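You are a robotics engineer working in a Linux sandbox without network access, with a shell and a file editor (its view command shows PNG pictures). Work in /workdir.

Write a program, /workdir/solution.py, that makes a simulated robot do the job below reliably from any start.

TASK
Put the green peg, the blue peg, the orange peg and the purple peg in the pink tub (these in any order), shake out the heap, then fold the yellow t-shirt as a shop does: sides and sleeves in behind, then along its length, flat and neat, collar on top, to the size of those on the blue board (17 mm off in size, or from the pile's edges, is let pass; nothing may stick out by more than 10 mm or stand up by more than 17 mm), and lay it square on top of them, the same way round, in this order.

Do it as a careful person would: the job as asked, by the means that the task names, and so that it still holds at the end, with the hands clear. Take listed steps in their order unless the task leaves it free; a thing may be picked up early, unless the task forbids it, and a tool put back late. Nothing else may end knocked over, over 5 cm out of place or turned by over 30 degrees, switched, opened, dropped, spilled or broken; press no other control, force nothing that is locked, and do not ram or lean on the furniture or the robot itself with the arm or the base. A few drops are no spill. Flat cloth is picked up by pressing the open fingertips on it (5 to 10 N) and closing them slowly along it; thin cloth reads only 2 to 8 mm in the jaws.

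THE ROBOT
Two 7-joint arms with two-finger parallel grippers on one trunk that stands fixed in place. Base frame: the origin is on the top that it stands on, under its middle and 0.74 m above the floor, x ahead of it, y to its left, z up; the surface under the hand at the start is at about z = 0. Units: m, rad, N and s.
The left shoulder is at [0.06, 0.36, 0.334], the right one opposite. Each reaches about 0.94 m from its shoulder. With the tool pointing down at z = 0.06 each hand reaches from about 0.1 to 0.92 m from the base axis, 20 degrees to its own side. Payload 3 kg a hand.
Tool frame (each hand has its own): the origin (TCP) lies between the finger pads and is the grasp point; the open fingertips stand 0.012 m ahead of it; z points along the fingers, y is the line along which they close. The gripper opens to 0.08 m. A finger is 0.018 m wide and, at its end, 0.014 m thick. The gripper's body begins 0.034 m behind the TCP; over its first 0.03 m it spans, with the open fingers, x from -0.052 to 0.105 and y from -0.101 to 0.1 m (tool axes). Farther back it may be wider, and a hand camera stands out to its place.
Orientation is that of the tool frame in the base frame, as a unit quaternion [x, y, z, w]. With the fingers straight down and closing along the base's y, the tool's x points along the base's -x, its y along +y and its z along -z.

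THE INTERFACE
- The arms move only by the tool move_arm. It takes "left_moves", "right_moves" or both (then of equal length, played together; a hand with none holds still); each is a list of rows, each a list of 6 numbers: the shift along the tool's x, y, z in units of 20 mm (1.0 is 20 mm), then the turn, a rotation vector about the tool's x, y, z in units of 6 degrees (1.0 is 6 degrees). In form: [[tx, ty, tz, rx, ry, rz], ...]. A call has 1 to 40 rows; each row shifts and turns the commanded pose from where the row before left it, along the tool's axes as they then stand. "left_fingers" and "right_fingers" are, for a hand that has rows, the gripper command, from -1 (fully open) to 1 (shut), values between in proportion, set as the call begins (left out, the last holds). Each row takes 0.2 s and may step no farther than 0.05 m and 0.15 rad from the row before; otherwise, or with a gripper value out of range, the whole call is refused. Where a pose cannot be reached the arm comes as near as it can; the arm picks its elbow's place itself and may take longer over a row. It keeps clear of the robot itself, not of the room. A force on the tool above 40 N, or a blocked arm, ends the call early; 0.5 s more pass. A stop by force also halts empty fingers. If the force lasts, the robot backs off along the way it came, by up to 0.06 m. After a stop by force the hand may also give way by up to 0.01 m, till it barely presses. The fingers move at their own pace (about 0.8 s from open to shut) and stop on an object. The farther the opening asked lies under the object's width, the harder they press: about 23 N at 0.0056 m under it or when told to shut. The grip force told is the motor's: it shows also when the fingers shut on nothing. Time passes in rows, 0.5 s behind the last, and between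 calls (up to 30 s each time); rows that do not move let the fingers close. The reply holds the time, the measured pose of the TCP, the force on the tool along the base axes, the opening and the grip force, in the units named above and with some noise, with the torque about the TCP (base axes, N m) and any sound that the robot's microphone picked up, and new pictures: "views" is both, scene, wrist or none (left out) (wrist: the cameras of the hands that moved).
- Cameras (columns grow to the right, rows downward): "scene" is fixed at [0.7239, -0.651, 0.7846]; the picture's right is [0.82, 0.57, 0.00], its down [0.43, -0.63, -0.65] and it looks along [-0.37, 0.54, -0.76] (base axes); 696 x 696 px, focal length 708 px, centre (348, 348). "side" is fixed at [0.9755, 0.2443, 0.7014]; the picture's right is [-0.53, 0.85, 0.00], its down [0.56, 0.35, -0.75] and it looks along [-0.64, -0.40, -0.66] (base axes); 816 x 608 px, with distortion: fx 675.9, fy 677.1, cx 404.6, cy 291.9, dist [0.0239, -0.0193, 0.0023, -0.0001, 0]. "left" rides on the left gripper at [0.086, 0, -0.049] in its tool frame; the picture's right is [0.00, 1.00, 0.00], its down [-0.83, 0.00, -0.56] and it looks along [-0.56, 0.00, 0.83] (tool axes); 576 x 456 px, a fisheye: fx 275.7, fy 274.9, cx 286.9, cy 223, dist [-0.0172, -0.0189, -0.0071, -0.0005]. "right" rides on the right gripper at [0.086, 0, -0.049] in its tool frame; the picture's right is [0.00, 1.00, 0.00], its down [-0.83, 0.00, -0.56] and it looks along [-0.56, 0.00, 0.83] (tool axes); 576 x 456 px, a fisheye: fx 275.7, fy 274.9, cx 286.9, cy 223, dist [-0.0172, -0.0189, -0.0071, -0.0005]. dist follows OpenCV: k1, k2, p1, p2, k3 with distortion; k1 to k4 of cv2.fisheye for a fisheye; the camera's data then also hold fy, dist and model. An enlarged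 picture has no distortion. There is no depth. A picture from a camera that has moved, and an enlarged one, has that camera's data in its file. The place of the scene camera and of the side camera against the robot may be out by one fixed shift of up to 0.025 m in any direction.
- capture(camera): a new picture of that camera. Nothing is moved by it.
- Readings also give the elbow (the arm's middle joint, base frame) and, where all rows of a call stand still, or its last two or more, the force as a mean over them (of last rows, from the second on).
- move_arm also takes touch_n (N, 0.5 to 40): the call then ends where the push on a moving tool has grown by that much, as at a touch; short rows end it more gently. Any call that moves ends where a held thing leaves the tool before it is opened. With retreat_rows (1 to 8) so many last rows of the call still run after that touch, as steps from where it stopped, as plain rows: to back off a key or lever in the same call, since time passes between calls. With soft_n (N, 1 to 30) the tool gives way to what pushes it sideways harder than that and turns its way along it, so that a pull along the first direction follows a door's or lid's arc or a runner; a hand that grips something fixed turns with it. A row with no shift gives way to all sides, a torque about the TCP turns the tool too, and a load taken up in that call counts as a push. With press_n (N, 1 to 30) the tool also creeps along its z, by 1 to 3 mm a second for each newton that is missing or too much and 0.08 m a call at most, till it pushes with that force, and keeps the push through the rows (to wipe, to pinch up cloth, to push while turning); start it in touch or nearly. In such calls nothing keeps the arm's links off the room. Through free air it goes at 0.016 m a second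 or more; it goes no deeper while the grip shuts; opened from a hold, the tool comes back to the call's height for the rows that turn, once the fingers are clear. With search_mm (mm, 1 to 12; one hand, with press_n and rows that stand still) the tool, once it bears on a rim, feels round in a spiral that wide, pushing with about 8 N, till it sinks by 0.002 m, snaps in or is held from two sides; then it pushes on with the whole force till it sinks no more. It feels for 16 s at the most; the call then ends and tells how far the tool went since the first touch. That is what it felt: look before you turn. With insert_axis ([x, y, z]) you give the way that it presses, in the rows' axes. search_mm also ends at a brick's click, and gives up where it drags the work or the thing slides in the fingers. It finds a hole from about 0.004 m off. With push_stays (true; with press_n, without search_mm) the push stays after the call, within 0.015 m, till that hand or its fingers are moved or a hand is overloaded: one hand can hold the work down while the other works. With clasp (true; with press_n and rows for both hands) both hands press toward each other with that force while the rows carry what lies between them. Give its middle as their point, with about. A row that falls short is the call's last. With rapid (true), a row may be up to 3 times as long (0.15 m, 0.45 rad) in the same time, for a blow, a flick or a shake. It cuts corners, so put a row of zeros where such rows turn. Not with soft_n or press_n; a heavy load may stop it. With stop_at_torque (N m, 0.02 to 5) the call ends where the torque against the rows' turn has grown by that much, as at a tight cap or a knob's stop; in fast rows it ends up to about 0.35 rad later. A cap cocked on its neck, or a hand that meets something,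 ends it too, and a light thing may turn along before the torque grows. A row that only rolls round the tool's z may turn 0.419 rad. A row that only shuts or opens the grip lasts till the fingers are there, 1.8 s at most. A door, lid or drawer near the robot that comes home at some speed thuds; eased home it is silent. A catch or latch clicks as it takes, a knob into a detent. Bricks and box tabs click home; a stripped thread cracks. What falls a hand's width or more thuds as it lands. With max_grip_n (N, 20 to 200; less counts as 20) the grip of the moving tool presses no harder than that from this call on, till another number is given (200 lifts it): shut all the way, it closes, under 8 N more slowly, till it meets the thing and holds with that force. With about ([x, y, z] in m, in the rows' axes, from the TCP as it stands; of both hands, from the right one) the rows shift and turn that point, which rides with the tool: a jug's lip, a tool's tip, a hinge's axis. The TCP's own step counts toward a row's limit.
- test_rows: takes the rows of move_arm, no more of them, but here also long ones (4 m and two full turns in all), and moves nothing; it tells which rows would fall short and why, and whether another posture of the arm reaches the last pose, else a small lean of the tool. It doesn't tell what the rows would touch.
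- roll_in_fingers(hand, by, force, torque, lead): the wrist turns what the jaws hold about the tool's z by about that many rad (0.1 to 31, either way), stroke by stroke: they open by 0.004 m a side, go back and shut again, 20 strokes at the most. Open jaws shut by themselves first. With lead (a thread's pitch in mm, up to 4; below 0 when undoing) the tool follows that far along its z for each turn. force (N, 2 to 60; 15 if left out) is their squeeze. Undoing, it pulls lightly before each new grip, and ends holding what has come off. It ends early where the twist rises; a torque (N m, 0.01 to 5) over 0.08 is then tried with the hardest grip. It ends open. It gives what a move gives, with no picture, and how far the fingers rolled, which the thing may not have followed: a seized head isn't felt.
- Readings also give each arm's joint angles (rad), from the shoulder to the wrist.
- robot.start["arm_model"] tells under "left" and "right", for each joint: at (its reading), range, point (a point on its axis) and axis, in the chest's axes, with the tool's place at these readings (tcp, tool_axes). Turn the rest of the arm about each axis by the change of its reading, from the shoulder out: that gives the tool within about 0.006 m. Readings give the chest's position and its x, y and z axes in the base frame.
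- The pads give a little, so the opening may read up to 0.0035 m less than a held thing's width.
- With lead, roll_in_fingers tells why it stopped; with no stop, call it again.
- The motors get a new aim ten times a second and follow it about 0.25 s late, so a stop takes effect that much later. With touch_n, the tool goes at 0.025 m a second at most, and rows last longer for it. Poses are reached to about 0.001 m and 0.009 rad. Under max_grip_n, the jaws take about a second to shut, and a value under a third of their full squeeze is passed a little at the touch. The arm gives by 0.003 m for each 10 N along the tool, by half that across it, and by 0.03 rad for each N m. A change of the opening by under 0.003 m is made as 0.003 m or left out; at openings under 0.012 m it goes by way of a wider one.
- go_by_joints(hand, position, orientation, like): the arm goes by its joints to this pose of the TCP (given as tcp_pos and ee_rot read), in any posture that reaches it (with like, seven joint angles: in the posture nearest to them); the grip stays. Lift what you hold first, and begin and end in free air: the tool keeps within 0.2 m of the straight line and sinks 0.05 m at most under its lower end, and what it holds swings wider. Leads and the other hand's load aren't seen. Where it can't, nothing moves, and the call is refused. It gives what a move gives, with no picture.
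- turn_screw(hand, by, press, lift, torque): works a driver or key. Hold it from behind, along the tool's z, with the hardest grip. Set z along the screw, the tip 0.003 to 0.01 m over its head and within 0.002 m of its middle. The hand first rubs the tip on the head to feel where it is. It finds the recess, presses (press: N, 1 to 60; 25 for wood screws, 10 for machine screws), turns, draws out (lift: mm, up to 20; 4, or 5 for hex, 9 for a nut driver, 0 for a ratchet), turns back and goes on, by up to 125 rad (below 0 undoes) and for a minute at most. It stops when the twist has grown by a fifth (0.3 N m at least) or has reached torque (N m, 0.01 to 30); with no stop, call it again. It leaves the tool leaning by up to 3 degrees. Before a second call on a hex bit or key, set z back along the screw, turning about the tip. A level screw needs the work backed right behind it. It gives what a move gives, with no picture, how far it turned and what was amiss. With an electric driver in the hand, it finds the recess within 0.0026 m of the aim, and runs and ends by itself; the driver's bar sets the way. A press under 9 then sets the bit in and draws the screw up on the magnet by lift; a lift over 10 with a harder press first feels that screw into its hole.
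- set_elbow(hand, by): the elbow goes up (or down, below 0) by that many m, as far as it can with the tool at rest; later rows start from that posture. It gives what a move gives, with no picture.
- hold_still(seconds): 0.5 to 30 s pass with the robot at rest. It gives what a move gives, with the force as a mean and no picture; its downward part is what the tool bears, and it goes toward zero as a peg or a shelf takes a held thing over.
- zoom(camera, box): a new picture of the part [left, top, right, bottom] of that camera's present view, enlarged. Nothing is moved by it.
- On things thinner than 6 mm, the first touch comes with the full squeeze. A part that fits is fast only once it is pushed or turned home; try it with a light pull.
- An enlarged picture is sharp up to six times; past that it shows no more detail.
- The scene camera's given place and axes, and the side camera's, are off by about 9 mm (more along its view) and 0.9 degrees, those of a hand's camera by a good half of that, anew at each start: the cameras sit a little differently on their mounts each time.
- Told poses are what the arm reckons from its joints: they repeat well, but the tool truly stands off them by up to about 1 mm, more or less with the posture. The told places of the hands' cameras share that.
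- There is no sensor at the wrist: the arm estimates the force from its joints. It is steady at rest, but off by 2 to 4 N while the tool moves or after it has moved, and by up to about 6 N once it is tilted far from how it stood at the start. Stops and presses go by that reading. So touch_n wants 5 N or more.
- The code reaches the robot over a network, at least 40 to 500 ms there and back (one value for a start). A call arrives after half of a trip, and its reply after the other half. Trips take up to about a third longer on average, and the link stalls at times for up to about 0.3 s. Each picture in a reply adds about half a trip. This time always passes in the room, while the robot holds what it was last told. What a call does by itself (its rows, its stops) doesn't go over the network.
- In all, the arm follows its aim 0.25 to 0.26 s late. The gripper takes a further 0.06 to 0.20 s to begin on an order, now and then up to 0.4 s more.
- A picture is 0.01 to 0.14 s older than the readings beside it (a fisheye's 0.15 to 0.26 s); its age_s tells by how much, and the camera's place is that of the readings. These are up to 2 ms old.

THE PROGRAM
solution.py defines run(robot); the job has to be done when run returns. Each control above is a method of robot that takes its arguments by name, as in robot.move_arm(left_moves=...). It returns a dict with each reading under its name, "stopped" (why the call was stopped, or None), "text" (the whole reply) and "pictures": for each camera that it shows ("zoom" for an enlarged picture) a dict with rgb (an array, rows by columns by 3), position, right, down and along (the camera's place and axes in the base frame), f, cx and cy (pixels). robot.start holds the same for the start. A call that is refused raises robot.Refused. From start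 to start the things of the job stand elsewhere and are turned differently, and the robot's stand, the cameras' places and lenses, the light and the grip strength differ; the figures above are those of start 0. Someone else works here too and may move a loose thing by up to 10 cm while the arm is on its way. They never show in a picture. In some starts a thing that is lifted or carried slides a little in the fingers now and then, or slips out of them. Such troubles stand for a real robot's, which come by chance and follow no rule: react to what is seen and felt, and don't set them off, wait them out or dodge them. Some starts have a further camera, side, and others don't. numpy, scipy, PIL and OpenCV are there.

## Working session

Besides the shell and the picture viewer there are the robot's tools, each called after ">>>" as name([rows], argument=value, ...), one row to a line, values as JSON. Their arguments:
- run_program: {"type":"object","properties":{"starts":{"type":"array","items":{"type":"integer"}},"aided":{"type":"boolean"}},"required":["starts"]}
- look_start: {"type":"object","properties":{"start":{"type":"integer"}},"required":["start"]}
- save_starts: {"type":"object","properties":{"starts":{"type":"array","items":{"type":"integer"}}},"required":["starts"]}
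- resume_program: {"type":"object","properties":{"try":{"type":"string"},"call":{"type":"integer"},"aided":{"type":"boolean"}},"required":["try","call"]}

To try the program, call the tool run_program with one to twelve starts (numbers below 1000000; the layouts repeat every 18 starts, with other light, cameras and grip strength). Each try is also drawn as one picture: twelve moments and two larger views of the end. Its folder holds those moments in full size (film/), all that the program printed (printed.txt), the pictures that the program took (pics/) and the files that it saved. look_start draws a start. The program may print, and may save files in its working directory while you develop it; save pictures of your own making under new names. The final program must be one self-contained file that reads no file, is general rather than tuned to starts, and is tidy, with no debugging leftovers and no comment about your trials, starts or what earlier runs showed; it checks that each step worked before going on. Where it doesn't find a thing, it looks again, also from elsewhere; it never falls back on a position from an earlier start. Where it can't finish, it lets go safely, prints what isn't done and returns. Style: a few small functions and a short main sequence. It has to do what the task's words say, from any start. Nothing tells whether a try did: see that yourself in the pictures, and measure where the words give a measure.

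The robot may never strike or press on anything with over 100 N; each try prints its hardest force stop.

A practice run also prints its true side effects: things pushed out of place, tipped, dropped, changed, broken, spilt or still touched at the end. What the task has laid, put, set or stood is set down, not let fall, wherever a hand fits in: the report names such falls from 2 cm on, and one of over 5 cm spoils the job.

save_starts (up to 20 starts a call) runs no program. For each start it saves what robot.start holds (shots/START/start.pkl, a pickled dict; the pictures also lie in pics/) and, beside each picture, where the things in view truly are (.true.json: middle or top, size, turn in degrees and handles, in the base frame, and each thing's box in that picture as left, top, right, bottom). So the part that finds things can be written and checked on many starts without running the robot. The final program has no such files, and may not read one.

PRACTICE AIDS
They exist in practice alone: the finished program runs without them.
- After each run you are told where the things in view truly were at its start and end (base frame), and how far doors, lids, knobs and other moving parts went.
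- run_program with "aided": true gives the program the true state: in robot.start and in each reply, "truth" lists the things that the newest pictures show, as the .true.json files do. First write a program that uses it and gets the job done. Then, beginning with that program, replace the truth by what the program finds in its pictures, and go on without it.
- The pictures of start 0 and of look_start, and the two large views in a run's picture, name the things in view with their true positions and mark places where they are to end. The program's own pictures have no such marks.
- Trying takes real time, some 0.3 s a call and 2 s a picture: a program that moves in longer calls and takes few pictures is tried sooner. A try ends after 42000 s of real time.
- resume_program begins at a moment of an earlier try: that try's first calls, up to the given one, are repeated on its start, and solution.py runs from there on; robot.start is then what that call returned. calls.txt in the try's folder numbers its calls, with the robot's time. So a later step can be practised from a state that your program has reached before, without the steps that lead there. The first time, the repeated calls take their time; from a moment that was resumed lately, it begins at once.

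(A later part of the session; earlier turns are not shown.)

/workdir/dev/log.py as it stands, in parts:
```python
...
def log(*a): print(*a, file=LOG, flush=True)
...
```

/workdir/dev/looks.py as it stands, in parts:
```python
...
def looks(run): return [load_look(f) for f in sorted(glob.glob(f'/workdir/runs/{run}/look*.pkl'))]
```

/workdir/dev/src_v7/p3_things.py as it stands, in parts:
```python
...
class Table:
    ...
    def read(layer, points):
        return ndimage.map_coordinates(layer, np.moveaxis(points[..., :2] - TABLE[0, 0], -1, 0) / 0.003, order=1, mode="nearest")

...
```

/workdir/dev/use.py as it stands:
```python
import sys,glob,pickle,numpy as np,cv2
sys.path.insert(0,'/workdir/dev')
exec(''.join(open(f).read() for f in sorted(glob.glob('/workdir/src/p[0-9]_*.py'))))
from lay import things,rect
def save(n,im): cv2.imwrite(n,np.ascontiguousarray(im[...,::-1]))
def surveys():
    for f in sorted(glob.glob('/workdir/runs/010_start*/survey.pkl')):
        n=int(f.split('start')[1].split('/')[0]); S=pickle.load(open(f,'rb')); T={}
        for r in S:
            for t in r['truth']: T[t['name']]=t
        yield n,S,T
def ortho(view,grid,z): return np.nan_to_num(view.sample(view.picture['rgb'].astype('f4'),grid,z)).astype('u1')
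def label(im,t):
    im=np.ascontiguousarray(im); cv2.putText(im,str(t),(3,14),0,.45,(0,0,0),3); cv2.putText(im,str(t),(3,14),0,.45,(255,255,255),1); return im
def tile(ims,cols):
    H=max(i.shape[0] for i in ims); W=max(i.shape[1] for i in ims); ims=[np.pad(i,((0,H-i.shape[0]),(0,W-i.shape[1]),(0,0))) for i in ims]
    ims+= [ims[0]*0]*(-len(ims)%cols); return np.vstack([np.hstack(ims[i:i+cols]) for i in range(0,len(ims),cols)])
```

```bash
cd /workdir; cat dev/log.py dev/x8.py dev/t_new.py dev/ed.py dev/mk.sh dev/t_end.py dev/sl.sh; cat dev/dry.py
```

```text
# ---- dev: logging
import os, sys, time, pickle, traceback
START = int(os.getcwd().split('start')[-1]) if 'start' in os.getcwd() else 0
LOG = open('log.txt', 'w'); T0 = time.time(); DEV = dict(n=0, shots=True)
def log(*a): print(*a, file=LOG, flush=True)
def stack_names(): return '/'.join([f.name for f in traceback.extract_stack() if f.filename == __file__ or 'solution' in f.filename][2:-2][-4:])
def shirt_truth(r):
    for t in r.get('truth') or []:
        if t['name'] == 'yellow t-shirt': return {k: v for k, v in t.items() if k not in ('name', 'box')}
def names_now(): return [f.name for f in traceback.extract_stack()]
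class Spy:
    def __init__(s, robot): s.r, s.start, s.Refused = robot, robot.start, robot.Refused
    def __getattr__(s, name):
        def call(**k):
            DEV['n'] += 1; where = stack_names()
            if time.time() - T0 > DEV.get("limit", 7800) or DEV['n'] > 320: raise TimeoutError('watchdog')
            if DEV['shots'] and name == 'move_arm' and k.get('views') == 'none' and ('max_grip_n' in k and ('stack' in names_now() or 'fold_length' in names_now()) or DEV.pop('snap', 0)): k['views'] = 'both'
            try: r = getattr(s.r, name)(**k)
            except s.Refused as e: log(DEV['n'], name, where, 'REFUSED', e); raise
            line = f"{DEV['n']} {name} {where} t={r.get('time')} real={time.time() - T0:.0f} {r.get('stopped') or ''}"
            for h in HANDS:
                if h + '_moves' in k and name == 'move_arm':
                    e = (Rotation.from_quat(r[h + '_ee_rot']) * DOWN.inv()).as_euler('ZYX', degrees=True).round().astype(int).tolist()
                    line += f" | {h[0]}{len(k.get(h + '_moves', []))} {r[h + '_tcp_pos']} {e} F{r[h + '_force']} g{r[h + '_finger_gap']} {r[h + '_grip_force']} el{np.round(r[h + '_elbow'], 2).tolist()}"
            log(line)
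            extra = [l for l in r.get('text', '').split('\n') if l and l.split(':')[0].split('_')[-1] not in ('time', 'pos', 'rot', 'force', 'torque', 'gap', 'joint angles', 'elbow', 'chest position', 'chest axes', 'mean force') and 'joints allow' not in l]
            if extra: log('      ', extra)
            for t in r.get('truth') or []:
                if t['name'].startswith('folded') and t['centre'][2] > 0.03: DEV['pile'] = (t['centre'], t['yaw'])
                if 'centre' in t and 'yellow t' not in t['name']:
                    was = DEV.setdefault('at', {}).setdefault(t['name'], t['centre'])
                    if norm(np.subtract(was, t['centre'])) > 0.003: log('      MOVED', t['name'], was, t['centre'], t.get('yaw'), t.get('tilt')); DEV['at'][t['name']] = t['centre']
            if r.get('pictures') and shirt_truth(r) and 'peg' not in where and 'survey' not in where:
                DEV['truth'] = shirt_truth(r); log('      SHIRT', DEV['truth'])
            return r
        return call
_look = Work.look
def look_saved(s, middle, *a, **k):
    v = _look(s, middle, *a, **k); t = DEV.get('truth') or {}
    pickle.dump((v.picture, v.hand, v.tool.as_quat(), s.eyes.error, s.eyes.table_colour, middle, t), open(f"look{DEV['n']:03d}.pkl", 'wb'))
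    return v
Work.look = look_saved
_app = Work.approach
def plan_logged(s, plans, opening):
    seen = []; t = time.process_time()
    def gen():
        for p in plans: seen.append(p); yield p
    W = _app(s, gen(), opening); p = [p for p in seen if p.ways is W][0]
    log('   PLAN #%d lack %.3f cost %.0f cpu %.1f' % (len(seen), p.lack, p.cost, time.process_time() - t))
    for h in W: log('      ', h, [[*q[:3].round(3).tolist(), *q[3:].round().astype(int).tolist()] for q in W[h]])
    return W
Work.approach = plan_logged
_next = next_step
def next_step(shirt, site, *a):
    step = _next(shirt, site, *a); log('   NEXT', step.__name__, 'yaw %.1f len %.3f' % (shirt.yaw, np.ptp(shirt.along)), 'middle', shirt.middle.round(3), 'front', shirt.front_up, site); return step
_pile = Pile.__init__
def pile_logged(s, *a):
    _pile(s, *a); log('   PILE', s.middle.round(4), s.size.round(4), round(float(s.yaw), 1), 'TRUE', DEV.get('pile'))
Pile.__init__ = pile_logged
_lay = lay_down
def lay_down(arms, ways, *a, **k):
    names = [f.name for f in traceback.extract_stack()]
    if DEV['shots'] and ('stack' in names or 'fold_length' in names):
        DEV['snap'] = 1; arms.follow(part(ways, 0, 3), step=0.04); ways = part(ways, 3); DEV['snap'] = 1
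    return _lay(arms, ways, *a, **k)
_run = run
def run(robot):
    K.update(VARIANTS.get(START, {})); log(K)
    try: (MAIN or _run)(Spy(robot))
    except Exception as e:
        log(traceback.format_exc()); print('STOP', DEV['n'], repr(e), [f.name for f in traceback.extract_tb(e.__traceback__)][2:])
    print('calls', DEV['n'], 'real %.0f' % (time.time() - T0))
MAIN = None; VARIANTS = {}
VARIANTS = {234: dict(), 236: dict(lift=0.165, drag_z=0.13), 238: dict(twist=27, set_z=0.022), 243: dict(lift=0.205, twist=45, first=1),
            247: dict(lift=0.175), 237: dict(lift=0.15, twist=32, drag_z=0.09)}
def MAIN(robot):
    work = Work(robot); views, left_out = put_pegs_away(work); log('LEFT OUT', left_out)
    K['rounds'] = 8; f = fold_shirt(work, views); print(f); log(f)
    if 'folded and' in ''.join(f) or time.time() - T0 > 6300: return
    pile = work.pile; ax = heading(np.array([pile.yaw, pile.yaw + 90])); z = pile.top + 0.012 + 0.009
    way = [pose_at(pile.middle + np.array([u, v]) @ ax, h, pile.yaw) for u, v in ((0.095, -0.02), (0.06, -0.02)) for h in (0.125, z, z, 0.125)]
    plans = either_hand(work.table, way, {1: (2, 0.3, 2), 5: (2, 0.3, 2)})
    ways = work.approach(plans, 0.07); DEV['snap'] = 1
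    work.arms.follow({h: [*w[1:], raised(w[-1], 0.16), raised(w[-1], 0.16)] for h, w in ways.items()}, step=0.03)
from looks import *
import re,time
for a in sys.argv[1:]:
    if '=' in a: K[a.split('=')[0]]=eval(a.split('=')[1])
SV={n%18:S for n,S,T in surveys()}
for f in sorted(glob.glob('/workdir/runs/019_start*/survey.pkl')): SV.setdefault(int(f.split('start')[1].split('/')[0])%18,pickle.load(open(f,'rb')))
def poly(P,origin,yaw):
    P=np.array(P); g=grid_about([0,0],0.5,0); m=np.zeros(g.shape[:2],'u1')
    cv2.fillPoly(m,[((P-g[0,0])/CELL)[:,::-1].round().astype('i4')],1); return origin+g[m>0]@heading(np.array([yaw,yaw+90]))
sym=lambda H:H+[(a,-c) for a,c in H[::-1]]
def first(plans):
    seen=[]
    for p in plans:
        seen.append(p)
        if p.lack<0.002: return len(seen),p
    return len(seen),min(seen,key=lambda p:p.lack)
def show(name,n,p,idx,tab,t0):
    M=margins(tab,interpolate(p.ways)); k=np.unravel_index(M.argmin(),M.shape)
    print('   ',name,'#%d lack %.3f cost %.0f t %.1f'%(n,p.lack,p.cost,time.time()-t0),['apart','Lreach','Lbody','Lhead','Rreach','Rbody','Rhead'][k[1]],'%d/%d'%(k[0],len(M)),*[h[0]+str([tuple(q[3:].round().astype(int).tolist()) for q in w[idx]]).replace(' ','') for h,w in p.ways.items()],flush=True)
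for run in [a for a in sys.argv[1:] if '=' not in a]:
    n=int(run.split('start')[1])%18; e=Eyes(); V=[e.view(r,h) for r in SV[n] for h in HANDS]; pile=Pile(V); tab=Table(V,pile)
    txt=open(f'/workdir/runs/{run}/log.txt').read(); call=int(re.findall(r'\n(\d+) zoom',re.split('NEXT (?:stack|fold_length)',txt)[0])[-1])
    v,m,t=load_look(f'/workdir/runs/{run}/look{call:03d}.pkl'); strip=Outline(v,m,45); strip.square_up(0.03,0.2)
    t0=time.time(); i,p=first(length_plans(tab,strip,pile)); print(run,n,'pile',pile.middle.round(3),'%.0f'%pile.yaw,'strip %.0f'%strip.yaw); show('len',i,p,[1,4,6],tab,t0)
    end=np.mean([w[-3,:2] for w in p.ways.values()],0)+0.028*strip.axes[0]
    s=Outline.__new__(Outline); s.points=poly(sym([(0,.088),(-.205,.092),(-.229,.055)]),end,strip.yaw); s.turn_to(strip.yaw)
    print('    packet (pile frame)',(heading(np.array([pile.yaw,pile.yaw+90]))@(s.points.mean(0)-pile.middle)).round(3),'room %.3f'%tab.read(tab.room,s.points).min())
    t0=time.time(); i,p=first(stack_plans(tab,s,pile,0.046)); show('stack',i,p,[1,5,7],tab,t0)
import os; os.chdir('/workdir')
def sub(f,a,b,c=1):
    s=open(f).read(); assert a in s,(f,a); open(f,'w').write(s.replace(a,b,c))
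def between(f,a,b,new):
    s=open(f).read(); i=s.index(a); j=s.index(b,i) if b else len(s); open(f,'w').write(s[:i]+new+s[j:])
P1,P2,P3,P4,P5,P6='src/p1_core.py','src/p2_eyes.py','src/p3_things.py','src/p4_work.py','src/p5_pegs.py','src/p6_cloth.py'
def rep(f,a,b):
    s=open(f).read(); assert s.count(a)==1,(a,s.count(a)); open(f,'w').write(s.replace(a,b))
def span(f,a,b,new):
    s=open(f).read(); i=s.index(a); j=s.index(b,i) if b else len(s); open(f,'w').write(s[:i]+new+s[j:])
#!/bin/bash
# mk.sh [dev files...] : build solution.py
cd /workdir; cat src/p[0-9]_*.py > solution.py; for f in "$@"; do cat dev/$f.py >> solution.py; done; python3 -m py_compile solution.py && wc -l solution.py
from use import *
import re
for run in sys.argv[1:]:
    L=open(f'/workdir/runs/{run}/log.txt').read().split('NEXT fold_length')
    if len(L)<2: print(run,'no stack'); continue
    m=list(re.finditer(r'PILE \[(.*?)\] \[(.*?)\] (\S+) TRUE (.*)',''.join(L)))[-1]; L=''.join(L[1:]); c,y=eval(m.group(4)); y-=90; ax=heading(np.array([y,y+90]))
    print(run,'pile',c,y,'seen',m.group(1),m.group(2),m.group(3)); prev=None
    for line in L.split('\n'):
        if 'nip/shut' in line: print('    nip',re.findall(r'\] (\[[^\]]*\]) F(\[[^\]]*\]) g(\S+)',line))
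        if 'MOVED' in line or 'stopped' in line: print(line[:200])
        if 'SHIRT' in line and line!=prev:
            prev=line; t=eval(line.split('SHIRT')[1]); f=lambda p:'(%4d,%4d,%3d)'%(*(1000*ax@(np.array(p[:2])-c[:2])),1000*p[2])
            C=np.array(t['corners'])[:,:2]; S=(C-c[:2])@ax.T
            print('   top %.3f'%t['top_z'],'u[%4d %4d] v[%4d %4d]'%(*(1000*np.r_[S[:,0].min(),S[:,0].max(),S[:,1].min(),S[:,1].max()]),),'size',np.round([norm(C[0]-C[1]),norm(C[1]-C[2])],3),'hem',f(t['own_corners'][0]),f(t['own_corners'][1]),'cuff',f(t['own_corners'][2]),f(t['own_corners'][3]),'neck',f(t['neck']))
#!/bin/bash
# sl.sh run [from-pattern] : compact log
f=/workdir/runs/$1/log.txt; l=$(grep -n "${2:-.}" $f | head -1 | cut -d: -f1)
tail -n +$l $f | grep -v "it has an f\|every row\| zoom " | sed 's/ el\[[^]]*\]//g; s/move_arm //; s/, 0\./,./g; s/\[0\./[./g; s/, -0\./,-./g; s/ real=[0-9]*//; s/\/play//; s/, /,/g' | awk '!(/SHIRT/ && $0==prev){print} /SHIRT/{prev=$0}'
import use,time,traceback
from use import *
class Robot:
    class Refused(Exception): pass
    def __init__(s,start): s.start=s.r=dict(start); s.n=0; s.t=0
    def move_arm(s,**k):
        s.n+=1; r=s.r=dict(s.r); r['text']=''; r['stopped']='touch' if 'touch_n' in k else None; m=3 if k.get('rapid') else 1
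        L=[len(k[h+'_moves']) for h in HANDS if h+'_moves' in k]; assert len(set(L))==1 and 1<=L[0]<=40,L
        for h in HANDS:
            p,R=np.array(r[h+'_tcp_pos']),Rotation.from_quat(r[h+'_ee_rot']); bad=None
            for i,row in enumerate(k.get(h+'_moves',[])[:(2 if 'touch_n' in k and len(L)==2 else 40)]):
                t,w=np.array(row[:3])*0.02,np.radians(np.array(row[3:])*6)
                assert norm(t)<=0.05*m and norm(w)<=0.15*m,('step',s.n,h,i,t,w)
                p=p+R.apply(t); R=R*Rotation.from_rotvec(w); q=unwound(h,np.r_[p,(R*DOWN.inv()).as_euler('ZYX',degrees=True)])[None]
                mm=[reach_margin(h,q)[0]+0.008,body_margin(q)[0]+0.005,s.work.table.headroom(q)[0]+0.002]
                if min(mm)<0 and (bad is None or min(mm)<bad[0]): bad=(round(min(mm),3),['reach','body','head'][int(np.argmin(mm))],i,q[0].round(2).tolist())
            if bad: print('   !!',s.n,[f.name for f in traceback.extract_stack()][-5:-2],h,bad)
            r[h+'_tcp_pos']=p; r[h+'_ee_rot']=R.as_quat(); r[h+'_elbow']=[0,0,1]
            if h+'_fingers' in k: r[h+'_finger_gap']=max(0.004,0.04*(1-k[h+'_fingers'])); r[h+'_grip_force']=30*(k[h+'_fingers']==1)
        s.t+=0.2*L[0]+0.8; return r
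    def test_rows(s,**k):
        assert all(len(v)<=40 and norm(np.array(v)[:,:3]).sum()*0.02<4 for v in k.values()); return {'text':''}
    def zoom(s,**k): return {'pictures':{'zoom':s.r['pictures']['left']}}
def poly(P,origin,yaw):
    P=np.array(P); g=grid_about([0,0],0.5,0); m=np.zeros(g.shape[:2],'u1')
    cv2.fillPoly(m,[((P-g[0,0])/CELL)[:,::-1].round().astype('i4')],1); return origin+g[m>0]@heading(np.array([yaw,yaw+90]))
sym=lambda H:H+[(a,-c) for a,c in H[::-1]]
half=[(0,.156),(-.26,.156),(-.27,.2),(-.33,.2),(-.39,.125),(-.446,.055)]; cut=[(0,.092),(-.42,.092),(-.446,.055)]
only=[int(a) for a in sys.argv[1:] if a.isdigit()]; verbose='v' in sys.argv
for a in sys.argv[1:]:
    if '=' in a: K[a.split('=')[0]]=eval(a.split('=')[1])
plan=Work.approach; look=Work.look; cs=choose_site; PileReal=Pile
for n,S,T in surveys():
    if only and n%18 not in only: continue
    rb=Robot(S[-1]); w=rb.work=Work(rb); V=[w.eyes.view(r,h) for r in S for h in HANDS]; st=dict(k=-1,t=time.time())
    def best_view(middle): g=grid_about(middle,0.15,0,0.01); return min(V,key=lambda v:np.isnan(v.shows(g,0,'table')).mean()*5+norm(v.mount()[0][:2]-middle))
    def lk(s,middle,*a): look(s,middle,*a); return best_view(middle)
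    def site(t): st['site']=cs(t); return st['site']
    def see(work,middle,yaw):
        work.look(middle); k=st['k']=st['k']+1; hem,ax,_=st['site']; st['t']=time.time()
        if k==0: st['heap']=Outline(best_view(middle),middle,yaw); return st['heap']
        s=Outline.__new__(Outline); s.front_up=True; W=st['ways']
        if k==1:
            far=st['heap'].tip(st['heap'].long_axis()+180); L=norm(middle-far)+0.015
            s.points=poly([(L,.02),(L,-.02),(0,-.1),(-L,-.03),(-L,.03),(0,.1)],middle,bearing(middle-far))
        elif k==2: s.points=poly(sym([(0,.154),(-.25,.156),(-.27,.2),(-.3,.2)]),hem-0.05*heading(ax)+0.03*heading(ax+90)*K.get('off',1),ax+11)
        elif k==3: s.points=poly(sym(half),hem,ax)
        elif k==6: s.points=poly(sym([(0,.088),(-.205,.092),(-.229,.055)]),middle+0.115*heading(ax),ax)
        else:
            d=W['left'][-2][:2]-W['left'][1][:2]
            if k==4: st['side']=np.sign(d@heading(ax+90)); st['shift']=d-0.04*unit(d)
            s.points=poly((cut+[(a,-c) for a,c in half[::-1]] if k==4 else sym(cut))*np.array([1,st['side']]),hem+st['shift'],ax)
        s.middle=s.points.mean(0); s.turn_to(yaw); return s
    def pl(s,plans,opening):
        seen=[]
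        def gen():
            for p in plans: seen.append(p); yield p
        W=st['ways']=plan(s,gen(),opening); p=[p for p in seen if p.ways is W][0]; name=sys._getframe(2).f_code.co_name
        if verbose or p.lack>0.002 or name in('stack','fold_length'): print('  ',name,'#%d lack %.3f cost %.0f t %.1f'%(len(seen),p.lack,p.cost,time.time()-st['t']),{h[0]:[tuple((q[3:].round().astype(int)).tolist()) for q in (W[h] if verbose else W[h][[1,4,7]] if name in('stack','fold_length') else W[h][1:2])] for h in W})
        return W
    def pl2(s,plans,opening,pl=pl):
        W=pl(s,plans,opening); return W
    Work.look=lk; Work.approach=pl; use.see_shirt=see; use.choose_site=site; use.Pile=lambda views,before=None: before or PileReal(views)
    w.arms.table=Table(V); tub=find_tub(V)
    print(n%18,[(lambda r:(r[0][0],r[1][1,3:].round().tolist(),r[1][4,4:].round().tolist()))(peg_way(w,sightings_of(V,c)[0][1:],tub,i)) for i,c in enumerate(PEGS)] if 'p' in sys.argv else '')
    if 'p' in sys.argv: continue
    K['rounds']=7; fold_shirt(w,V)
    try: w.go({})
    except Trouble as e: print('   END',e)
    print('   calls',rb.n,'time %.0f'%rb.t)
```

```bash
cd /workdir; python3 dev/t_end.py 022_start243 022_start234 2>&1 | cut -c1-220; ls runs/022_start243 runs/022_start243/pics | head -120 | tr '\n' ' '; cat dev/sheet.py dev/t_looks.py dev/looks.py
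```

```text
022_start243 pile [0.259, 0.276, 0.039] 49.0 seen 0.2621 0.2747 0.2282 0.19   47.3
    nip [('[-40, -17, 0]', '[-2.4, 2.9, 8.2]', '0.006'), ('[139, -16, 0]', '[-1.6, -2.1, 8.7]', '0.0051')]
   top 0.033 u[-321   51] v[-385 -198] size [0.185 0.368] hem (  47,-324,  2) (  41,-262,  2) cuff (-226,-300,  7) (-248,-300, 13) neck (-329,-297,  2)
   top 0.218 u[-200  -74] v[-403 -242] size [0.094 0.165] hem ( -80,-337, 12) (-108,-295, 14) cuff ( -80,-326, 70) (-115,-320, 75) neck (-167,-328,  2)
   top 0.046 u[-160   28] v[-405 -225] size [0.173 0.184] hem (-102,-334,  2) (-116,-289,  4) cuff ( -67,-329, 19) ( -89,-320, 23) neck (-165,-317,  2)
   top 0.042 u[-130   71] v[-403 -223] size [0.164 0.196] hem ( -74,-333,  2) ( -88,-285,  4) cuff ( -38,-327, 19) ( -61,-318, 23) neck (-134,-315,  2)
    nip [('[-39, 17, 0]', '[1.1, 2.4, 12.0]', '0.0078'), ('[141, 17, -1]', '[1.3, -0.4, 6.7]', '0.006')]
   top 0.040 u[-134   71] v[-397 -221] size [0.162 0.187] hem ( -74,-331,  2) ( -89,-285,  3) cuff ( -39,-326, 18) ( -61,-316, 21) neck (-134,-306,  2)
    nip [('[-39, 17, 0]', '[1.2, 2.9, 13.0]', '0.0054'), ('[141, 17, 0]', '[-0.6, -0.3, 6.7]', '0.0033')]
   top 0.040 u[-134   70] v[-395 -222] size [0.162 0.188] hem ( -74,-331,  1) ( -89,-285,  4) cuff ( -39,-326, 18) ( -61,-316, 21) neck (-135,-304,  2)
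   top 0.106 u[ -96   94] v[-208  -37] size [0.147 0.185] hem ( -49,-162,  2) ( -64,-128, 24) cuff ( -19,-149, 20) ( -36,-137, 36) neck ( -94,-101, 40)
      MOVED folded white t-shirt [0.259, 0.276, 0.039] [0.246, 0.286, 0.039] 144.0 0
   top 0.102 u[-100   96] v[ -94   95] size [0.183 0.166] hem ( -34, -93, 28) ( -21, -79, 43) cuff ( -32, -45, 64) ( -34, -18, 57) neck ( -97,  20, 51)
   top 0.100 u[ -94   96] v[ -96   92] size [0.184 0.176] hem ( -34, -93, 28) ( -21, -79, 43) cuff ( -31, -47, 64) ( -32, -20, 57) neck ( -97,  14, 51)
   top 0.094 u[ -90   99] v[ -94   86] size [0.186 0.178] hem ( -35, -91, 29) ( -21, -79, 43) cuff ( -29, -48, 64) ( -30, -22, 56) neck ( -94,   8, 51)
022_start234 pile [0.262, 0.258, 0.039] 45.0 seen 0.2641 0.2601 0.228 0.188 43.4
    nip [('[-46, -17, 0]', '[1.5, -0.1, 9.1]', '0.0065'), ('[134, -17, 0]', '[0.5, -0.1, 8.3]', '0.0058')]
   top 0.031 u[-299   77] v[-391 -200] size [0.191 0.36 ] hem (  78,-337,  2) (  67,-255,  2) cuff (-210,-330,  8) (-205,-285, 12) neck (-306,-311,  2)
   top 0.195 u[-159  -50] v[-397 -223] size [0.147 0.101] hem ( -57,-350,  1) ( -97,-270,  2) cuff ( -69,-329, 48) ( -94,-292, 66) neck (-160,-318,  2)
   top 0.043 u[-106   84] v[-404 -215] size [0.174 0.18 ] hem ( -51,-348,  2) ( -75,-265,  3) cuff ( -25,-325, 22) ( -23,-289, 21) neck (-113,-321,  2)
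   top 0.039 u[ -74  132] v[-405 -214] size [0.169 0.202] hem ( -38,-344,  3) ( -45,-263,  3) cuff (   4,-324, 21) (   7,-287, 22) neck ( -82,-320,  2)
    nip [('[-135, -4, 0]', '[-1.1, 4.5, 12.8]', '0.0024'), ('[135, 0, 0]', '[1.2, 0.7, 7.2]', '0.002')]
   top 0.036 u[ -74  139] v[-403 -221] size [0.209 0.183] hem ( -38,-342,  3) ( -43,-263,  1) cuff (   4,-323, 21) (   7,-286, 21) neck ( -81,-316,  2)
    nip [('[-135, -4, 1]', '[2.9, -0.5, 21.7]', '0.0024'), ('[135, 0, -1]', '[2.1, 2.6, 11.2]', '0.0027')]
    nip [('[-135, -4, 2]', '[-0.6, 1.1, 5.1]', '0.0275'), ('[135, 0, -1]', '[0.3, 0.4, 2.3]', '0.0037')]
110 move_arm pinch/nip/shut/play t=312.5 real=3823 stopped in row 5 (left hand): the force on the tool passed its limit at 42 N (the readings are from after the stop); the commanded pose is now the me
       ['stops so far: 1, the hardest at 42 N', 'stopped in row 5 (left hand): the force on the tool passed its limit at 42 N (the readings are from after the stop); the commanded pose is now the meas
    nip [('[-135, -4, 2]', '[1.5, 1.9, 4.8]', '0.0024'), ('[135, 0, -1]', '[-0.5, 1.5, 2.4]', '0.0024')]
   top 0.097 u[ -87  115] v[-207  -27] size [0.202 0.18 ] hem ( -53,-181,  6) ( -55,-120, 20) cuff ( -28,-147, 20) ( -16,-113, 49) neck ( -94,-104, 40)
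      MOVED folded white t-shirt [0.262, 0.258, 0.039] [0.233, 0.274, 0.039] 152.0 0
   top 0.085 u[ -87  115] v[-167   94] size [0.196 0.183] hem (  15,-128,  8) ( -12, -77, 45) cuff ( -25, -42, 55) ( -12,   2, 64) neck ( -97,   8, 51)
   top 0.084 u[ -90  112] v[-139   94] size [0.204 0.183] hem (  16,-129,  7) ( -12, -77, 44) cuff ( -25, -42, 55) ( -12,   2, 64) neck ( -98,   4, 51)
   top 0.081 u[ -89  113] v[-140   94] size [0.205 0.183] hem (  16,-128,  6) ( -12, -77, 43) cuff ( -24, -42, 55) ( -11,   1, 64) neck ( -98,   3, 51)
runs/022_start243: calls.txt film film.png log.txt look042.pkl look044.pkl look052.pkl look066.pkl look077.pkl look085.pkl look093.pkl look103.pkl look105.pkl look116.pkl pics printed.txt solution.py  runs/022_start243/pics: 000_left.json 000_left.png 000_right.json 000_right.png 000_scene.json 000_scene.png 000_side.json 000_side.png 001_left.json 001_left.png 001_right.json 001_right.png 002_left.json 002_left.png 002_right.json 002_right.png 004_left.json 004_left.png 004_right.json 004_right.png 005_left.json 005_left.png 005_right.json 005_right.png 007_left.json 007_left.png 007_right.json 007_right.png 008_left.json 008_left.png 008_right.json 008_right.png 013_right.json 013_right.png 019_left.json 019_left.png 019_right.json 019_right.png 024_right.json 024_right.png 030_left.json 030_left.png 030_right.json 030_right.png 035_right.json 035_right.png 041_left.json 041_left.png 041_right.json 041_right.png 046_right.json 046_right.png 052_left.json 052_left.png 052_right.json 052_right.png 053_left.json 053_left.png 053_right.json 053_right.png 055_left.json 055_left.png 055_right.json 055_right.png 056_left.json 056_left.png 056_right.json 056_right.png 058_zoom.json 058_zoom.png 059_left.json 059_left.png 059_right.json 059_right.png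 060_zoom.json 060_zoom.png 069_left.json 069_left.png 069_right.json 069_right.png 071_zoom.json 071_zoom.png 087_left.json 087_left.png 087_right.json 087_right.png 088_zoom.json 088_zoom.png 101_left.json 101_left.png 101_right.json 101_right.png 102_zoom.json 102_zoom.png 111_left.json 111_left.png 111_right.json 111_right.png 112_zoom.json 112_zoom.png import sys,cv2,numpy as np,glob,os
# usage: sheet.py out cols height files...
out,cols,H=sys.argv[1],int(sys.argv[2]),int(sys.argv[3]); ims=[]
for f in sys.argv[4:]:
    im=cv2.imread(f)
    if im is None: print('missing',f); continue
    im=cv2.resize(im,(int(im.shape[1]*H/im.shape[0]),H),interpolation=cv2.INTER_AREA)
    p=f.split('/'); lab=(p[-3].split('_')[0]+' ' if len(p)>2 and p[-2] in('pics','film') else (p[-2]+' ' if len(p)>1 else ''))+p[-1][:-4]
    cv2.putText(im,lab,(3,14),0,.45,(0,0,0),3); cv2.putText(im,lab,(3,14),0,.45,(255,255,255),1); ims.append(im)
rows=[np.hstack(ims[i:i+cols]) for i in range(0,len(ims),cols)]
W=max(r.shape[1] for r in rows)
cv2.imwrite(out,np.vstack([np.pad(r,((0,0),(0,W-r.shape[1]),(0,0))) for r in rows]),[1,90])
from looks import *
# t_looks.py run yaw half first [last]: ortho tiles of the looks, 1 px = 1.25 mm
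ims=[]
for spec in sys.argv[4:]:
    run,sel=spec.split(':'); L=looks(run)
    for i in map(int,sel.split(',')):
        if i>=len(L): continue
        v,m,t=L[i]; c=np.array(t['centre'][:2]) if t and norm(np.array(t['centre'][:2])-m)<0.15 else m
        g=grid_about(c,float(sys.argv[2]),float(sys.argv[1]),float(sys.argv[2])/190); z=t['centre'][2] if t and c is not m else 0.05
        im=np.ascontiguousarray(ortho(v,g,z)[::-1,::-1]); s=0.05*190/float(sys.argv[2])
        for k in range(-8,9):
            p=int(round(190+k*s)); cv2.line(im,(p,375),(p,380),(255,255,255),1); cv2.line(im,(0,p),(5,p),(255,255,255),1)
        ims.append(label(im,f"{run[-3:]}:{i} top {t.get('top_z')}"))
save('v/a.jpg',tile(ims,int(sys.argv[3])))
from use import *
def load_look(f):
    pic,hand,q,err,tc,middle,truth=pickle.load(open(f,'rb')); e=Eyes(); e.error=err; e.table_colour=tc
    return View(e,hand,pic,Rotation.from_quat(q)),middle,truth
def looks(run): return [load_look(f) for f in sorted(glob.glob(f'/workdir/runs/{run}/look*.pkl'))]
```

```bash
cd /workdir; grep -n "NEXT\|real=" runs/022_start243/log.txt | awk '/NEXT/{print last; print substr($0,1,60)} {match($0,/t=[0-9.]+ real=[0-9]+/); last=substr($0,RSTART,RLENGTH)} END{print last}'; dev/sl.sh 022_start243 "NEXT fold_length" | cut -c1-330 | head -60
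```

```text
73:   NEXT pull_out yaw 50.0 len 0.218 middle [ 0.496 -0.551

88:   NEXT spread yaw 50.0 len 0.202 middle [ 0.446 -0.474] 

111:   NEXT lay_flat yaw 52.4 len 0.338 middle [0.445 0.011]

131:   NEXT fold_first_side yaw 49.5 len 0.449 middle [ 0.40

147:   NEXT fold_second_side yaw 50.9 len 0.447 middle [ 0.4

163:   NEXT fold_length yaw 47.6 len 0.452 middle [ 0.39  -0

185:   NEXT stack yaw 50.6 len 0.245 middle [0.476 0.049] fr
t=348.0 real=4141
   NEXT fold_length yaw 47.6 len 0.452 middle [ 0.39  -0.021] front True Site(hem=array([.554,.135]),yaw=50,middle=array([ 0.41258673,-.03352978]))
94 ready/go/travel t=281.4  | l22 [.3336,.0276,.1003] [-40,-17,0] F[.3,1.3,.1] g0.0546 0.0 | r22 [.4425,-.0662,.0991] [139,-17,0] F[-1.4,-.5,.2] g0.0546 0.1
95 set_elbow plan_logged/approach/ready/raise_elbows t=283.1 
       ['right hand out of reach,approached as far as the arm can: row 1']
96 test_rows plan_logged/approach/ready/shortfall t=None 
   PLAN #1 lack 0.000 cost 0 cpu 0.0
       left [[.333,.028,.1,-41,-17,0],[.333,.028,.012,-41,-17,0],[.333,.028,.06,-41,-24,0],[.326,-.018,.205,-41,-45,0],[.353,.014,.2,-41,-45,0],[.431,.105,.06,-41,-28,0],[.457,.136,.033,-41,-18,0],[.483,.166,.033,-41,-18,0],[.483,.166,.12,-41,-18,0]]
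       right [[.444,-.067,.1,139,-17,0],[.444,-.067,.012,139,-17,0],[.444,-.067,.06,139,-24,0],[.437,-.113,.205,139,-45,0],[.464,-.081,.2,139,-45,0],[.542,.01,.06,139,-28,0],[.568,.041,.033,139,-18,0],[.594,.071,.033,139,-18,0],[.594,.071,.12,139,-18,0]]
97 pinch/nip/follow t=285.2  | l6 [.3337,.0282,.0175] [-40,-17,0] F[-1.6,2.9,8.6] g0.0546 0.1 | r6 [.4452,-.0668,.0174] [139,-17,0] F[-3.9,-2.5,9.7] g0.0546 0.1
98 pinch/nip/shut t=288.9  | l3 [.334,.028,.0177] [-40,-17,0] F[-2.4,2.9,8.2] g0.006 26.5 | r3 [.4457,-.0662,.0172] [139,-16,0] F[-1.6,-2.1,8.7] g0.0051 24.8
      SHIRT {'centre': [.379,-.031,.009],'corners': [[.582,.063,.012],[.439,.18,.007],[.21,-.108,.011],[.342,-.216,.009]],'top_z': 0.033,'own_corners': [[.535,.099,.002],[.484,.135,.002],[.337,-.092,.007],[.323,-.109,.013]],'lies_open': 0.47,'neck': [.267,-.168,.002]}
99 fold_length/lay_down/follow t=291.5  | l8 [.3535,.0151,.1975] [-40,-45,0] F[-2.8,2.7,-1.7] g0.006 25.8 | r8 [.4645,-.0808,.1968] [139,-45,1] F[-1.9,-2.5,1.0] g0.0051 24.8
      SHIRT {'centre': [.413,-.028,.111],'corners': [[.41,.044,.021],[.332,-.009,.02],[.432,-.14,.027],[.498,-.031,.011]],'top_z': 0.218,'own_corners': [[.461,-.006,.012],[.411,.0,.014],[.453,.001,.07],[.425,-.022,.075]],'lies_open': 0.12,'neck': [.397,-.066,.002]}
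100 lay_down/lay_down/follow t=293.8  | l7 [.4575,.1357,.0329] [-41,-18,0] F[-1.5,2.2,-.6] g0.006 25.7 | r7 [.568,.0413,.0343] [139,-18,0] F[-2.1,-1.0,.1] g0.0051 24.6
      SHIRT {'centre': [.464,.035,.018],'corners': [[.577,.035,.011],[.448,.15,.007],[.328,.01,.002],[.46,-.111,.01]],'top_z': 0.046,'own_corners': [[.444,-.021,.002],[.401,-.002,.004],[.463,.009,.019],[.442,-.002,.023]],'lies_open': 0.26,'neck': [.39,-.057,.002]}
101 lay_down/lay_down/follow t=296.9  | l10 [.4835,.1654,.1207] [-41,-18,0] F[-0.5,2.7,-3.1] g0.0198 0.0 | r10 [.5943,.07,.1198] [139,-18,0] F[-2.0,-2.7,2.0] g0.0201 0.0
102 look/go/travel t=301.8  | l21 [.4905,-.0634,.4203] [-70,22,0] F[1.0,1.4,-1.7] g0.0198 0.0 | r21 [.3807,-.5807,.3163] [15,0,0] F[-1.8,-.3,.3] g0.0201 0.1
      SHIRT {'centre': [.483,.059,.018],'corners': [[.602,.072,.021],[.478,.18,.02],[.346,.035,.001],[.478,-.087,.009]],'top_z': 0.042,'own_corners': [[.462,.001,.002],[.417,.022,.004],[.481,.032,.019],[.459,.021,.023]],'lies_open': 0.27,'neck': [.409,-.033,.002]}
   NEXT stack yaw 50.6 len 0.245 middle [.476 0.049] front True Site(hem=array([.554,.135]),yaw=50,middle=array([ 0.41258673,-.03352978]))
104 look/go/travel t=307.8  | l24 [.3008,.6601,.3216] [0,0,0] F[.9,1.4,-3.3] g0.0198 0.1 | r24 [.3485,.2465,.3404] [-18,22,0] F[-1.2,-1.7,1.5] g0.0201 0.0
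   PILE [.2621 0.2747] [.2282 0.19  ] 47.3 TRUE ([.259,.276,.039],139.0)
106 ready/go/travel t=315.9  | l26 [.5209,.1558,.1009] [-39,11,-2] F[.4,3.4,-1.8] g0.0459 0.1 | r26 [.3557,.0149,.0998] [141,11,-2] F[-1.8,-.9,.8] g0.0462 0.0
107 set_elbow plan_logged/approach/ready/raise_elbows t=317.8 
       ['left hand out of reach,approached as far as the arm can: row 1']
108 test_rows plan_logged/approach/ready/shortfall t=None 
   PLAN #1 lack 0.000 cost 17 cpu 0.0
       left [[.52,.156,.1,-39,11,-2],[.52,.156,.014,-39,17,0],[.508,.141,.014,-39,25,0],[.502,.148,.04,-38,23,-2],[.46,.2,.1,-38,18,-7],[.394,.282,.1,-39,18,-12],[.337,.335,.09,-39,21,-19],[.303,.366,.08,-39,23,-24],[.324,.389,.08,-42,19,-17],[.381,.337,.15,-43,10,-10]]
       right [[.355,.014,.1,141,11,-2],[.355,.014,.014,141,17,0],[.367,.029,.014,141,25,0],[.361,.037,.04,142,23,-2],[.317,.091,.1,142,15,-7],[.246,.179,.1,140,6,-12],[.19,.231,.09,140,-9,-17],[.155,.263,.08,141,-26,-19],[.134,.24,.08,138,-21,-14],[.191,.187,.15,138,-10,-6]]
109 pinch/nip/follow t=319.8  | l6 [.521,.1555,.0206] [-40,17,0] F[-3.3,1.7,13.2] g0.0459 0.2 | r6 [.3553,.0154,.0183] [140,17,-1] F[.7,-1.5,6.1] g0.0462 0.2
110 pinch/nip/shut t=321.6  | l5 [.5105,.1403,.0209] [-39,17,0] F[1.1,2.4,12.0] g0.0078 12.5 | r5 [.3674,.0308,.0185] [141,17,-1] F[1.3,-.4,6.7] g0.006 4.0
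      SHIRT {'centre': [.482,.059,.015],'corners': [[.601,.074,.023],[.473,.174,.008],[.345,.038,.006],[.471,-.086,.01]],'top_z': 0.04,'own_corners': [[.46,.002,.002],[.416,.021,.003],[.48,.032,.018],[.458,.022,.021]],'lies_open': 0.26,'neck': [.402,-.027,.002]}
111 pinch/nip/shut t=323.1  | l3 [.511,.1406,.0209] [-39,17,0] F[1.2,2.9,13.0] g0.0054 22.5 | r3 [.3674,.0308,.0186] [141,17,0] F[-0.6,-.3,6.7] g0.0033 23.7
      SHIRT {'centre': [.481,.058,.015],'corners': [[.6,.073,.025],[.473,.174,.007],[.345,.036,.006],[.469,-.085,.01]],'top_z': 0.04,'own_corners': [[.46,.002,.001],[.416,.021,.004],[.479,.032,.018],[.458,.022,.021]],'lies_open': 0.25,'neck': [.4,-.026,.002]}
112 stack/lay_down/follow t=326.4  | l8 [.3919,.2825,.0952] [-39,18,-11] F[-0.9,1.5,-3.0] g0.0042 22.9 | r8 [.2481,.178,.0978] [140,6,-12] F[-0.8,-.5,-.1] g0.0033 23.5
      SHIRT {'centre': [.364,.197,.043],'corners': [[.476,.208,.039],[.368,.307,.092],[.229,.185,.079],[.35,.069,.005]],'top_z': 0.106,'own_corners': [[.349,.132,.002],[.314,.143,.024],[.359,.163,.02],[.339,.158,.036]],'lies_open': 0.23,'neck': [.274,.138,.04]}
113 lay_down/lay_down/follow t=328.4  | l5 [.3021,.3664,.0798] [-39,23,-24] F[-1.9,.6,-1.7] g0.0042 22.0 | r5 [.1544,.2625,.0805] [141,-26,-19] F[-0.2,-2.0,2.2] g0.0033 22.8
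      MOVED folded white t-shirt [.259,.276,.039] [.246,.286,.039] 144.0 0
      SHIRT {'centre': [.284,.272,.068],'corners': [[.279,.386,.082],[.133,.276,.071],[.246,.154,.043],[.393,.286,.068]],'top_z': 0.102,'own_corners': [[.307,.189,.028],[.305,.207,.043],[.272,.221,.064],[.25,.238,.057]],'lies_open': 0.26,'neck': [.18,.216,.051]}
114 lay_down/lay_down/follow t=332.1  | l10 [.3805,.3368,.1501] [-43,10,-10] F[-0.6,1.4,-2.1] g0.0204 0.1 | r10 [.1907,.1889,.1497] [137,-10,-6] F[-1.1,-1.5,-.4] g0.0201 0.1
115 look/go/travel t=339.4  | l27 [.2989,.66,.321] [0,0,0] F[-0.5,1.5,-2.4] g0.0204 0.1 | r27 [.3493,.2462,.3415] [-18,22,0] F[-1.6,-.7,3.0] g0.0201 0.0
      SHIRT {'centre': [.286,.272,.067],'corners': [[.272,.393,.069],[.133,.272,.054],[.26,.15,.041],[.395,.285,.063]],'top_z': 0.1,'own_corners': [[.307,.189,.028],[.305,.207,.043],[.274,.221,.064],[.253,.238,.057]],'lies_open': 0.27,'neck': [.184,.212,.051]}
['the shirt is 18 mm off the size of the others',"the shirt lies 19 mm off the pile's edges"]
117 ready/go/travel t=344.2  | l15 [.3,.6604,.319] [0,0,0] F[.5,-.2,-1.4] g0.0702 0.1 | r15 [.3405,.331,.1249] [47,0,0] F[.4,-1.5,.1] g0.0696 0.1
118 test_rows plan_logged/approach/ready/shortfall t=None 
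   PLAN #1 lack 0.000 cost 0 cpu 0.0
       right [[.341,.331,.125,47,0,0],[.341,.331,.073,47,0,0],[.341,.331,.073,47,0,0],[.341,.331,.125,47,0,0],[.317,.305,.125,47,0,0],[.317,.305,.073,47,0,0],[.317,.305,.073,47,0,0],[.317,.305,.125,47,0,0]]
119 follow t=348.0  | r15 [.3176,.3045,.1601] [48,0,0] F[-0.1,-2.1,-.2] g0.0696 0.0
      SHIRT {'centre': [.289,.273,.065],'corners': [[.27,.396,.075],[.136,.267,.055],[.269,.148,.045],[.396,.289,.045]],'top_z': 0.094,'own_corners': [[.305,.189,.029],[.305,.207,.043],[.276,.222,.064],[.256,.238,.056]],'lies_open': 0.28,'neck': [.191,.21,.051]}
```

```bash
cd /workdir; ls runs/022_start243/pics | tail -50 | tr '\n' ' '; ls runs/022_start243/film; python3 - <<'E'
import glob,json
for f in sorted(glob.glob('/workdir/runs/022_start243/pics/1[2-9]*.json'))[:0]: print(f)
E
cd dev; python3 t_looks.py 47 0.16 4 022_start243:6,7,8,9 022_start234:6,7 022_start236:7 022_start247:7
```

```text
129_right.json 129_right.png 129_scene.json 129_scene.png 131_left.json 131_left.png 131_right.json 131_right.png 132_zoom.json 132_zoom.png 133_left.json 133_left.png 133_right.json 133_right.png 134_zoom.json 134_zoom.png 140_left.json 140_left.png 140_right.json 140_right.png 140_scene.json 140_scene.png 141_left.json 141_left.png 141_right.json 141_right.png 141_scene.json 141_scene.png 142_left.json 142_left.png 142_right.json 142_right.png 142_scene.json 142_scene.png 143_left.json 143_left.png 143_right.json 143_right.png 143_scene.json 143_scene.png 145_left.json 145_left.png 145_right.json 145_right.png 146_zoom.json 146_zoom.png 149_right.json 149_right.png 149_scene.json 149_scene.png 00_0s.png
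01_37s.png
02_55s.png
03_80s.png
04_98s.png
05_135s.png
06_166s.png
07_216s.png
08_257s.png
09_294s.png
10_323s.png
11_348s.png
```

View /workdir/dev/v/a.jpg

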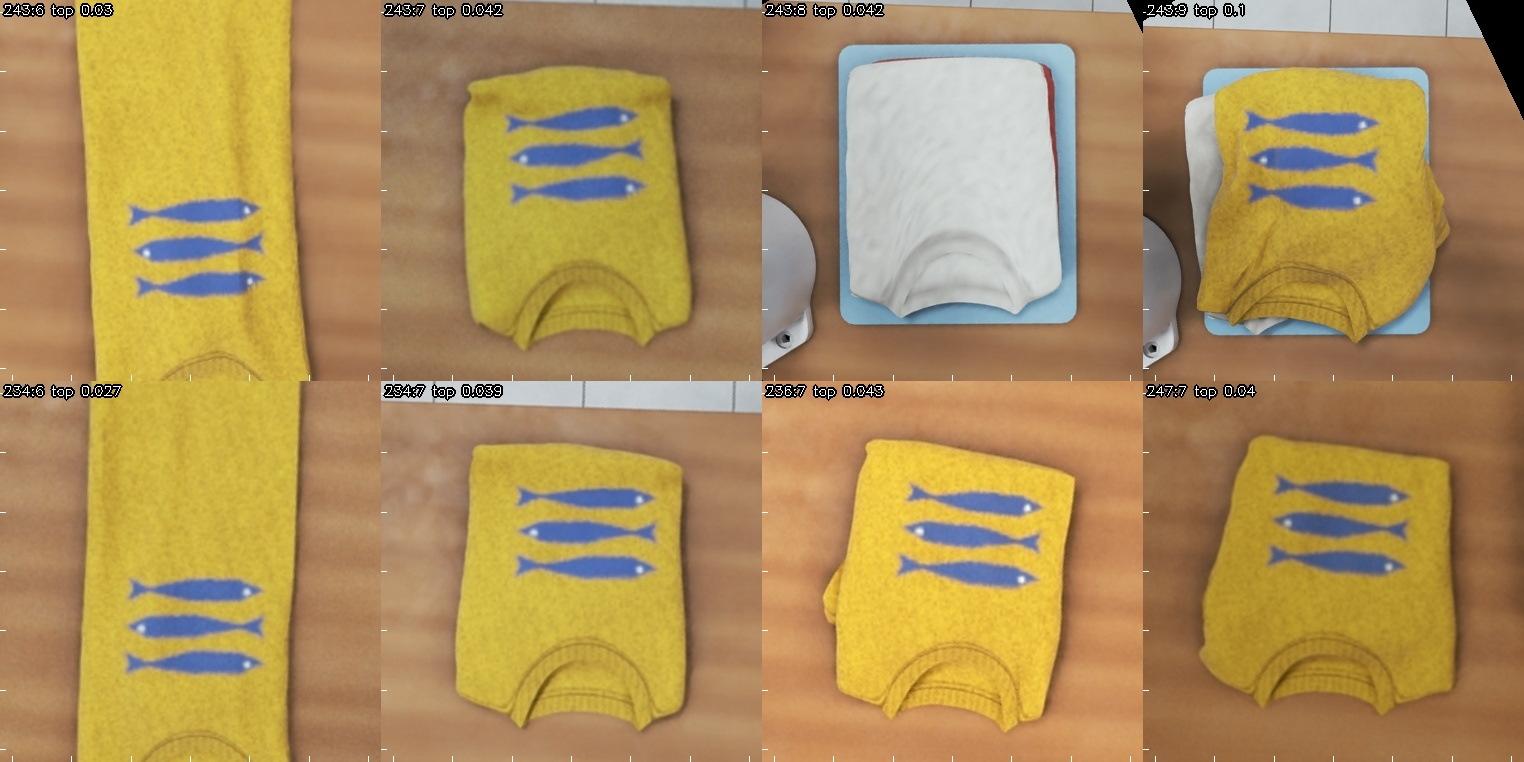

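```bash
cd /workdir/dev; python3 - <<'E'
from looks import *
import re
ims=[]
for run in sorted(glob.glob('/workdir/runs/02[01]_start*'))+glob.glob('/workdir/runs/018_start182'):
    name=run.split('/')[-1]; txt=open(run+'/log.txt').read(); L=looks(name)
    v,m,t=L[-1]
    print(name,len(L),t.get('top_z'),t.get('centre'),m.round(2), 'NEXT stack' in txt)
E
ls /workdir/runs | tail -30 | tr '\n' ' '; sed -n '/def stack_plans/,/^def stack(/p' src_v7/p6_cloth.py; cat x7.py
```

```text
020_start198 8 0.032 [0.376, -0.038, 0.009] [0.26 0.26] True
020_start202 8 0.032 [0.368, -0.087, 0.009] [0.17 0.14] True
020_start207 8 0.027 [0.376, -0.033, 0.009] [0.26 0.28] True
020_start209 10 0.025 [0.383, -0.051, 0.008] [0.21 0.2 ] True
020_start211 8 0.026 [0.379, -0.054, 0.008] [0.24 0.23] True
020_start219 8 0.032 [0.364, -0.089, 0.006] [ 0.37 -0.07] False
021_start216 9 0.097 [0.268, 0.274, 0.063] [0.26 0.26] True
021_start218 9 0.091 [0.236, 0.216, 0.063] [0.23 0.21] True
021_start220 9 0.09 [0.181, 0.146, 0.062] [0.17 0.13] True
021_start225 9 0.1 [0.264, 0.294, 0.065] [0.26 0.28] True
021_start228 15 0.065 [0.457, 0.061, 0.022] [ 0.45 -0.05] False
021_start229 9 0.099 [0.231, 0.252, 0.062] [0.24 0.23] True
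018_start182 11 0.083 [0.234, 0.216, 0.059] [0.24 0.21] True
018_start180 018_start182 018_start183 018_start184 018_start189 018_start191 019_start181 019_start190 019_start193 019_start194 019_start196 019_start201 020_start198 020_start202 020_start207 020_start209 020_start211 020_start219 021_start216 021_start218 021_start220 021_start225 021_start228 021_start229 022_start234 022_start236 022_start237 022_start238 022_start243 022_start247 def stack_plans(table, strip, pile):
    """Plans that lift the strip on the line of its last fold and lay it on the pile, the hem's half underneath.

    The hands lean so as to pass each other and the arm's base; where that won't do, the left one grips farther in."""
    line = np.percentile(strip.along, 0.02) + pile.size[0] + K["length"]
    from_hem = np.percentile(strip.along, 99.5) - line
    edges = np.median(strip.sides(from_hem - 0.02, from_hem + 0.02), 0)
    middle = np.median(strip.sides(from_hem, from_hem + 0.17).mean(1))
    yaw, drop = strip.yaw + wrap(pile.yaw - strip.yaw), pile.size[0] - K["len_gap"] / 2 - K["nose"]
    end = drop - pile.size[0] / 2
    tilts = {"left": [yaw + 90, -10, 35], "right": [yaw + 90, -35, -15]}
    stations = [(-drop - 0.003, drop + 0.045), *np.linspace((-drop, drop + 0.005), (-0.045, 0.06), 4),
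                (0, K["lay_z"]), (0.04, K["lay_z"]), (0.04, 0.12)]
    for inset in (0, 0.012, 0.024):
        ways = {}
        for hand, across, lean in (("left", edges[1] - K["inset_l"] - inset, K["lean0"]), ("right", edges[0] + K["inset_r"], 22)):
            grip, tilt = strip.place(line, across), [strip.yaw + 90, -lean, 0]
            track = pile.middle + (across - middle) * heading(yaw + 90)
            ways[hand] = [*pinching(grip, *tilt), pose_at(grip, 0.08, *tilt), pose_at(grip, 0.3, *tilt),
                          *(pose_at(track + (end + along) * heading(yaw), pile.top + z, *tilts[hand]) for along, z in stations)]
            ways[hand].insert(4, np.mean(ways[hand][3:5], 0))
        ways["right"][-1][:2] -= 0.05 * heading(yaw + 90)
        yield from fitted(table, ways, {**PINCH, **dict.fromkeys((5, 6, 7), (0.1, 0.08, 0.02))})


def stack(work, strip, site):
VARIANTS = {216: dict(inset_l=0.035), 218: dict(inset_l=0.045), 220: dict(inset_l=0.025), 225: dict(inset_l=0.035, inset_r=0.025),
            229: dict(inset_l=0.04), 228: dict(inset_l=0.055)}
def stack(work, strip, site):
    strip.square_up(0.03, 0.38)
    pile = see_pile(work)
    ways = pinch(work, stack_plans(work.table, strip, pile), K["len_gap"], 0.004)
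    for a, b in ((0, 2), (2, 4), (4, 6)):
        DEV['snap'] = 1; work.arms.follow(part(ways, a, b), step=0.04)
    check_hold(work.arms, HANDS)
    DEV['snap'] = 1; _lay(work.arms, part(ways, 6), 0.02)
    return pile.middle
def MAIN(robot):
    work = Work(robot); views, left_out = put_pegs_away(work); log('LEFT OUT', left_out)
    K['rounds'] = 7
    if fold_shirt(work, views) is None: return
    pile = work.pile
    for turn in (180, 90):
        yaw = pile.yaw + turn; DEV['snap'] = 1
        plans = either_hand(work.table, [pose_at(pile.middle - 0.17 * heading(yaw), 0.13, yaw, -25)] * 2, {})
        plans = [p for p in plans if abs(wrap(next(iter(p.ways.values()))[0][3] - yaw)) < 60 and p.lack < 0.002]
        if plans:
            with suppress(Trouble): work.go({h: w[0] for h, w in plans[0].ways.items()})
    work.go({})
```

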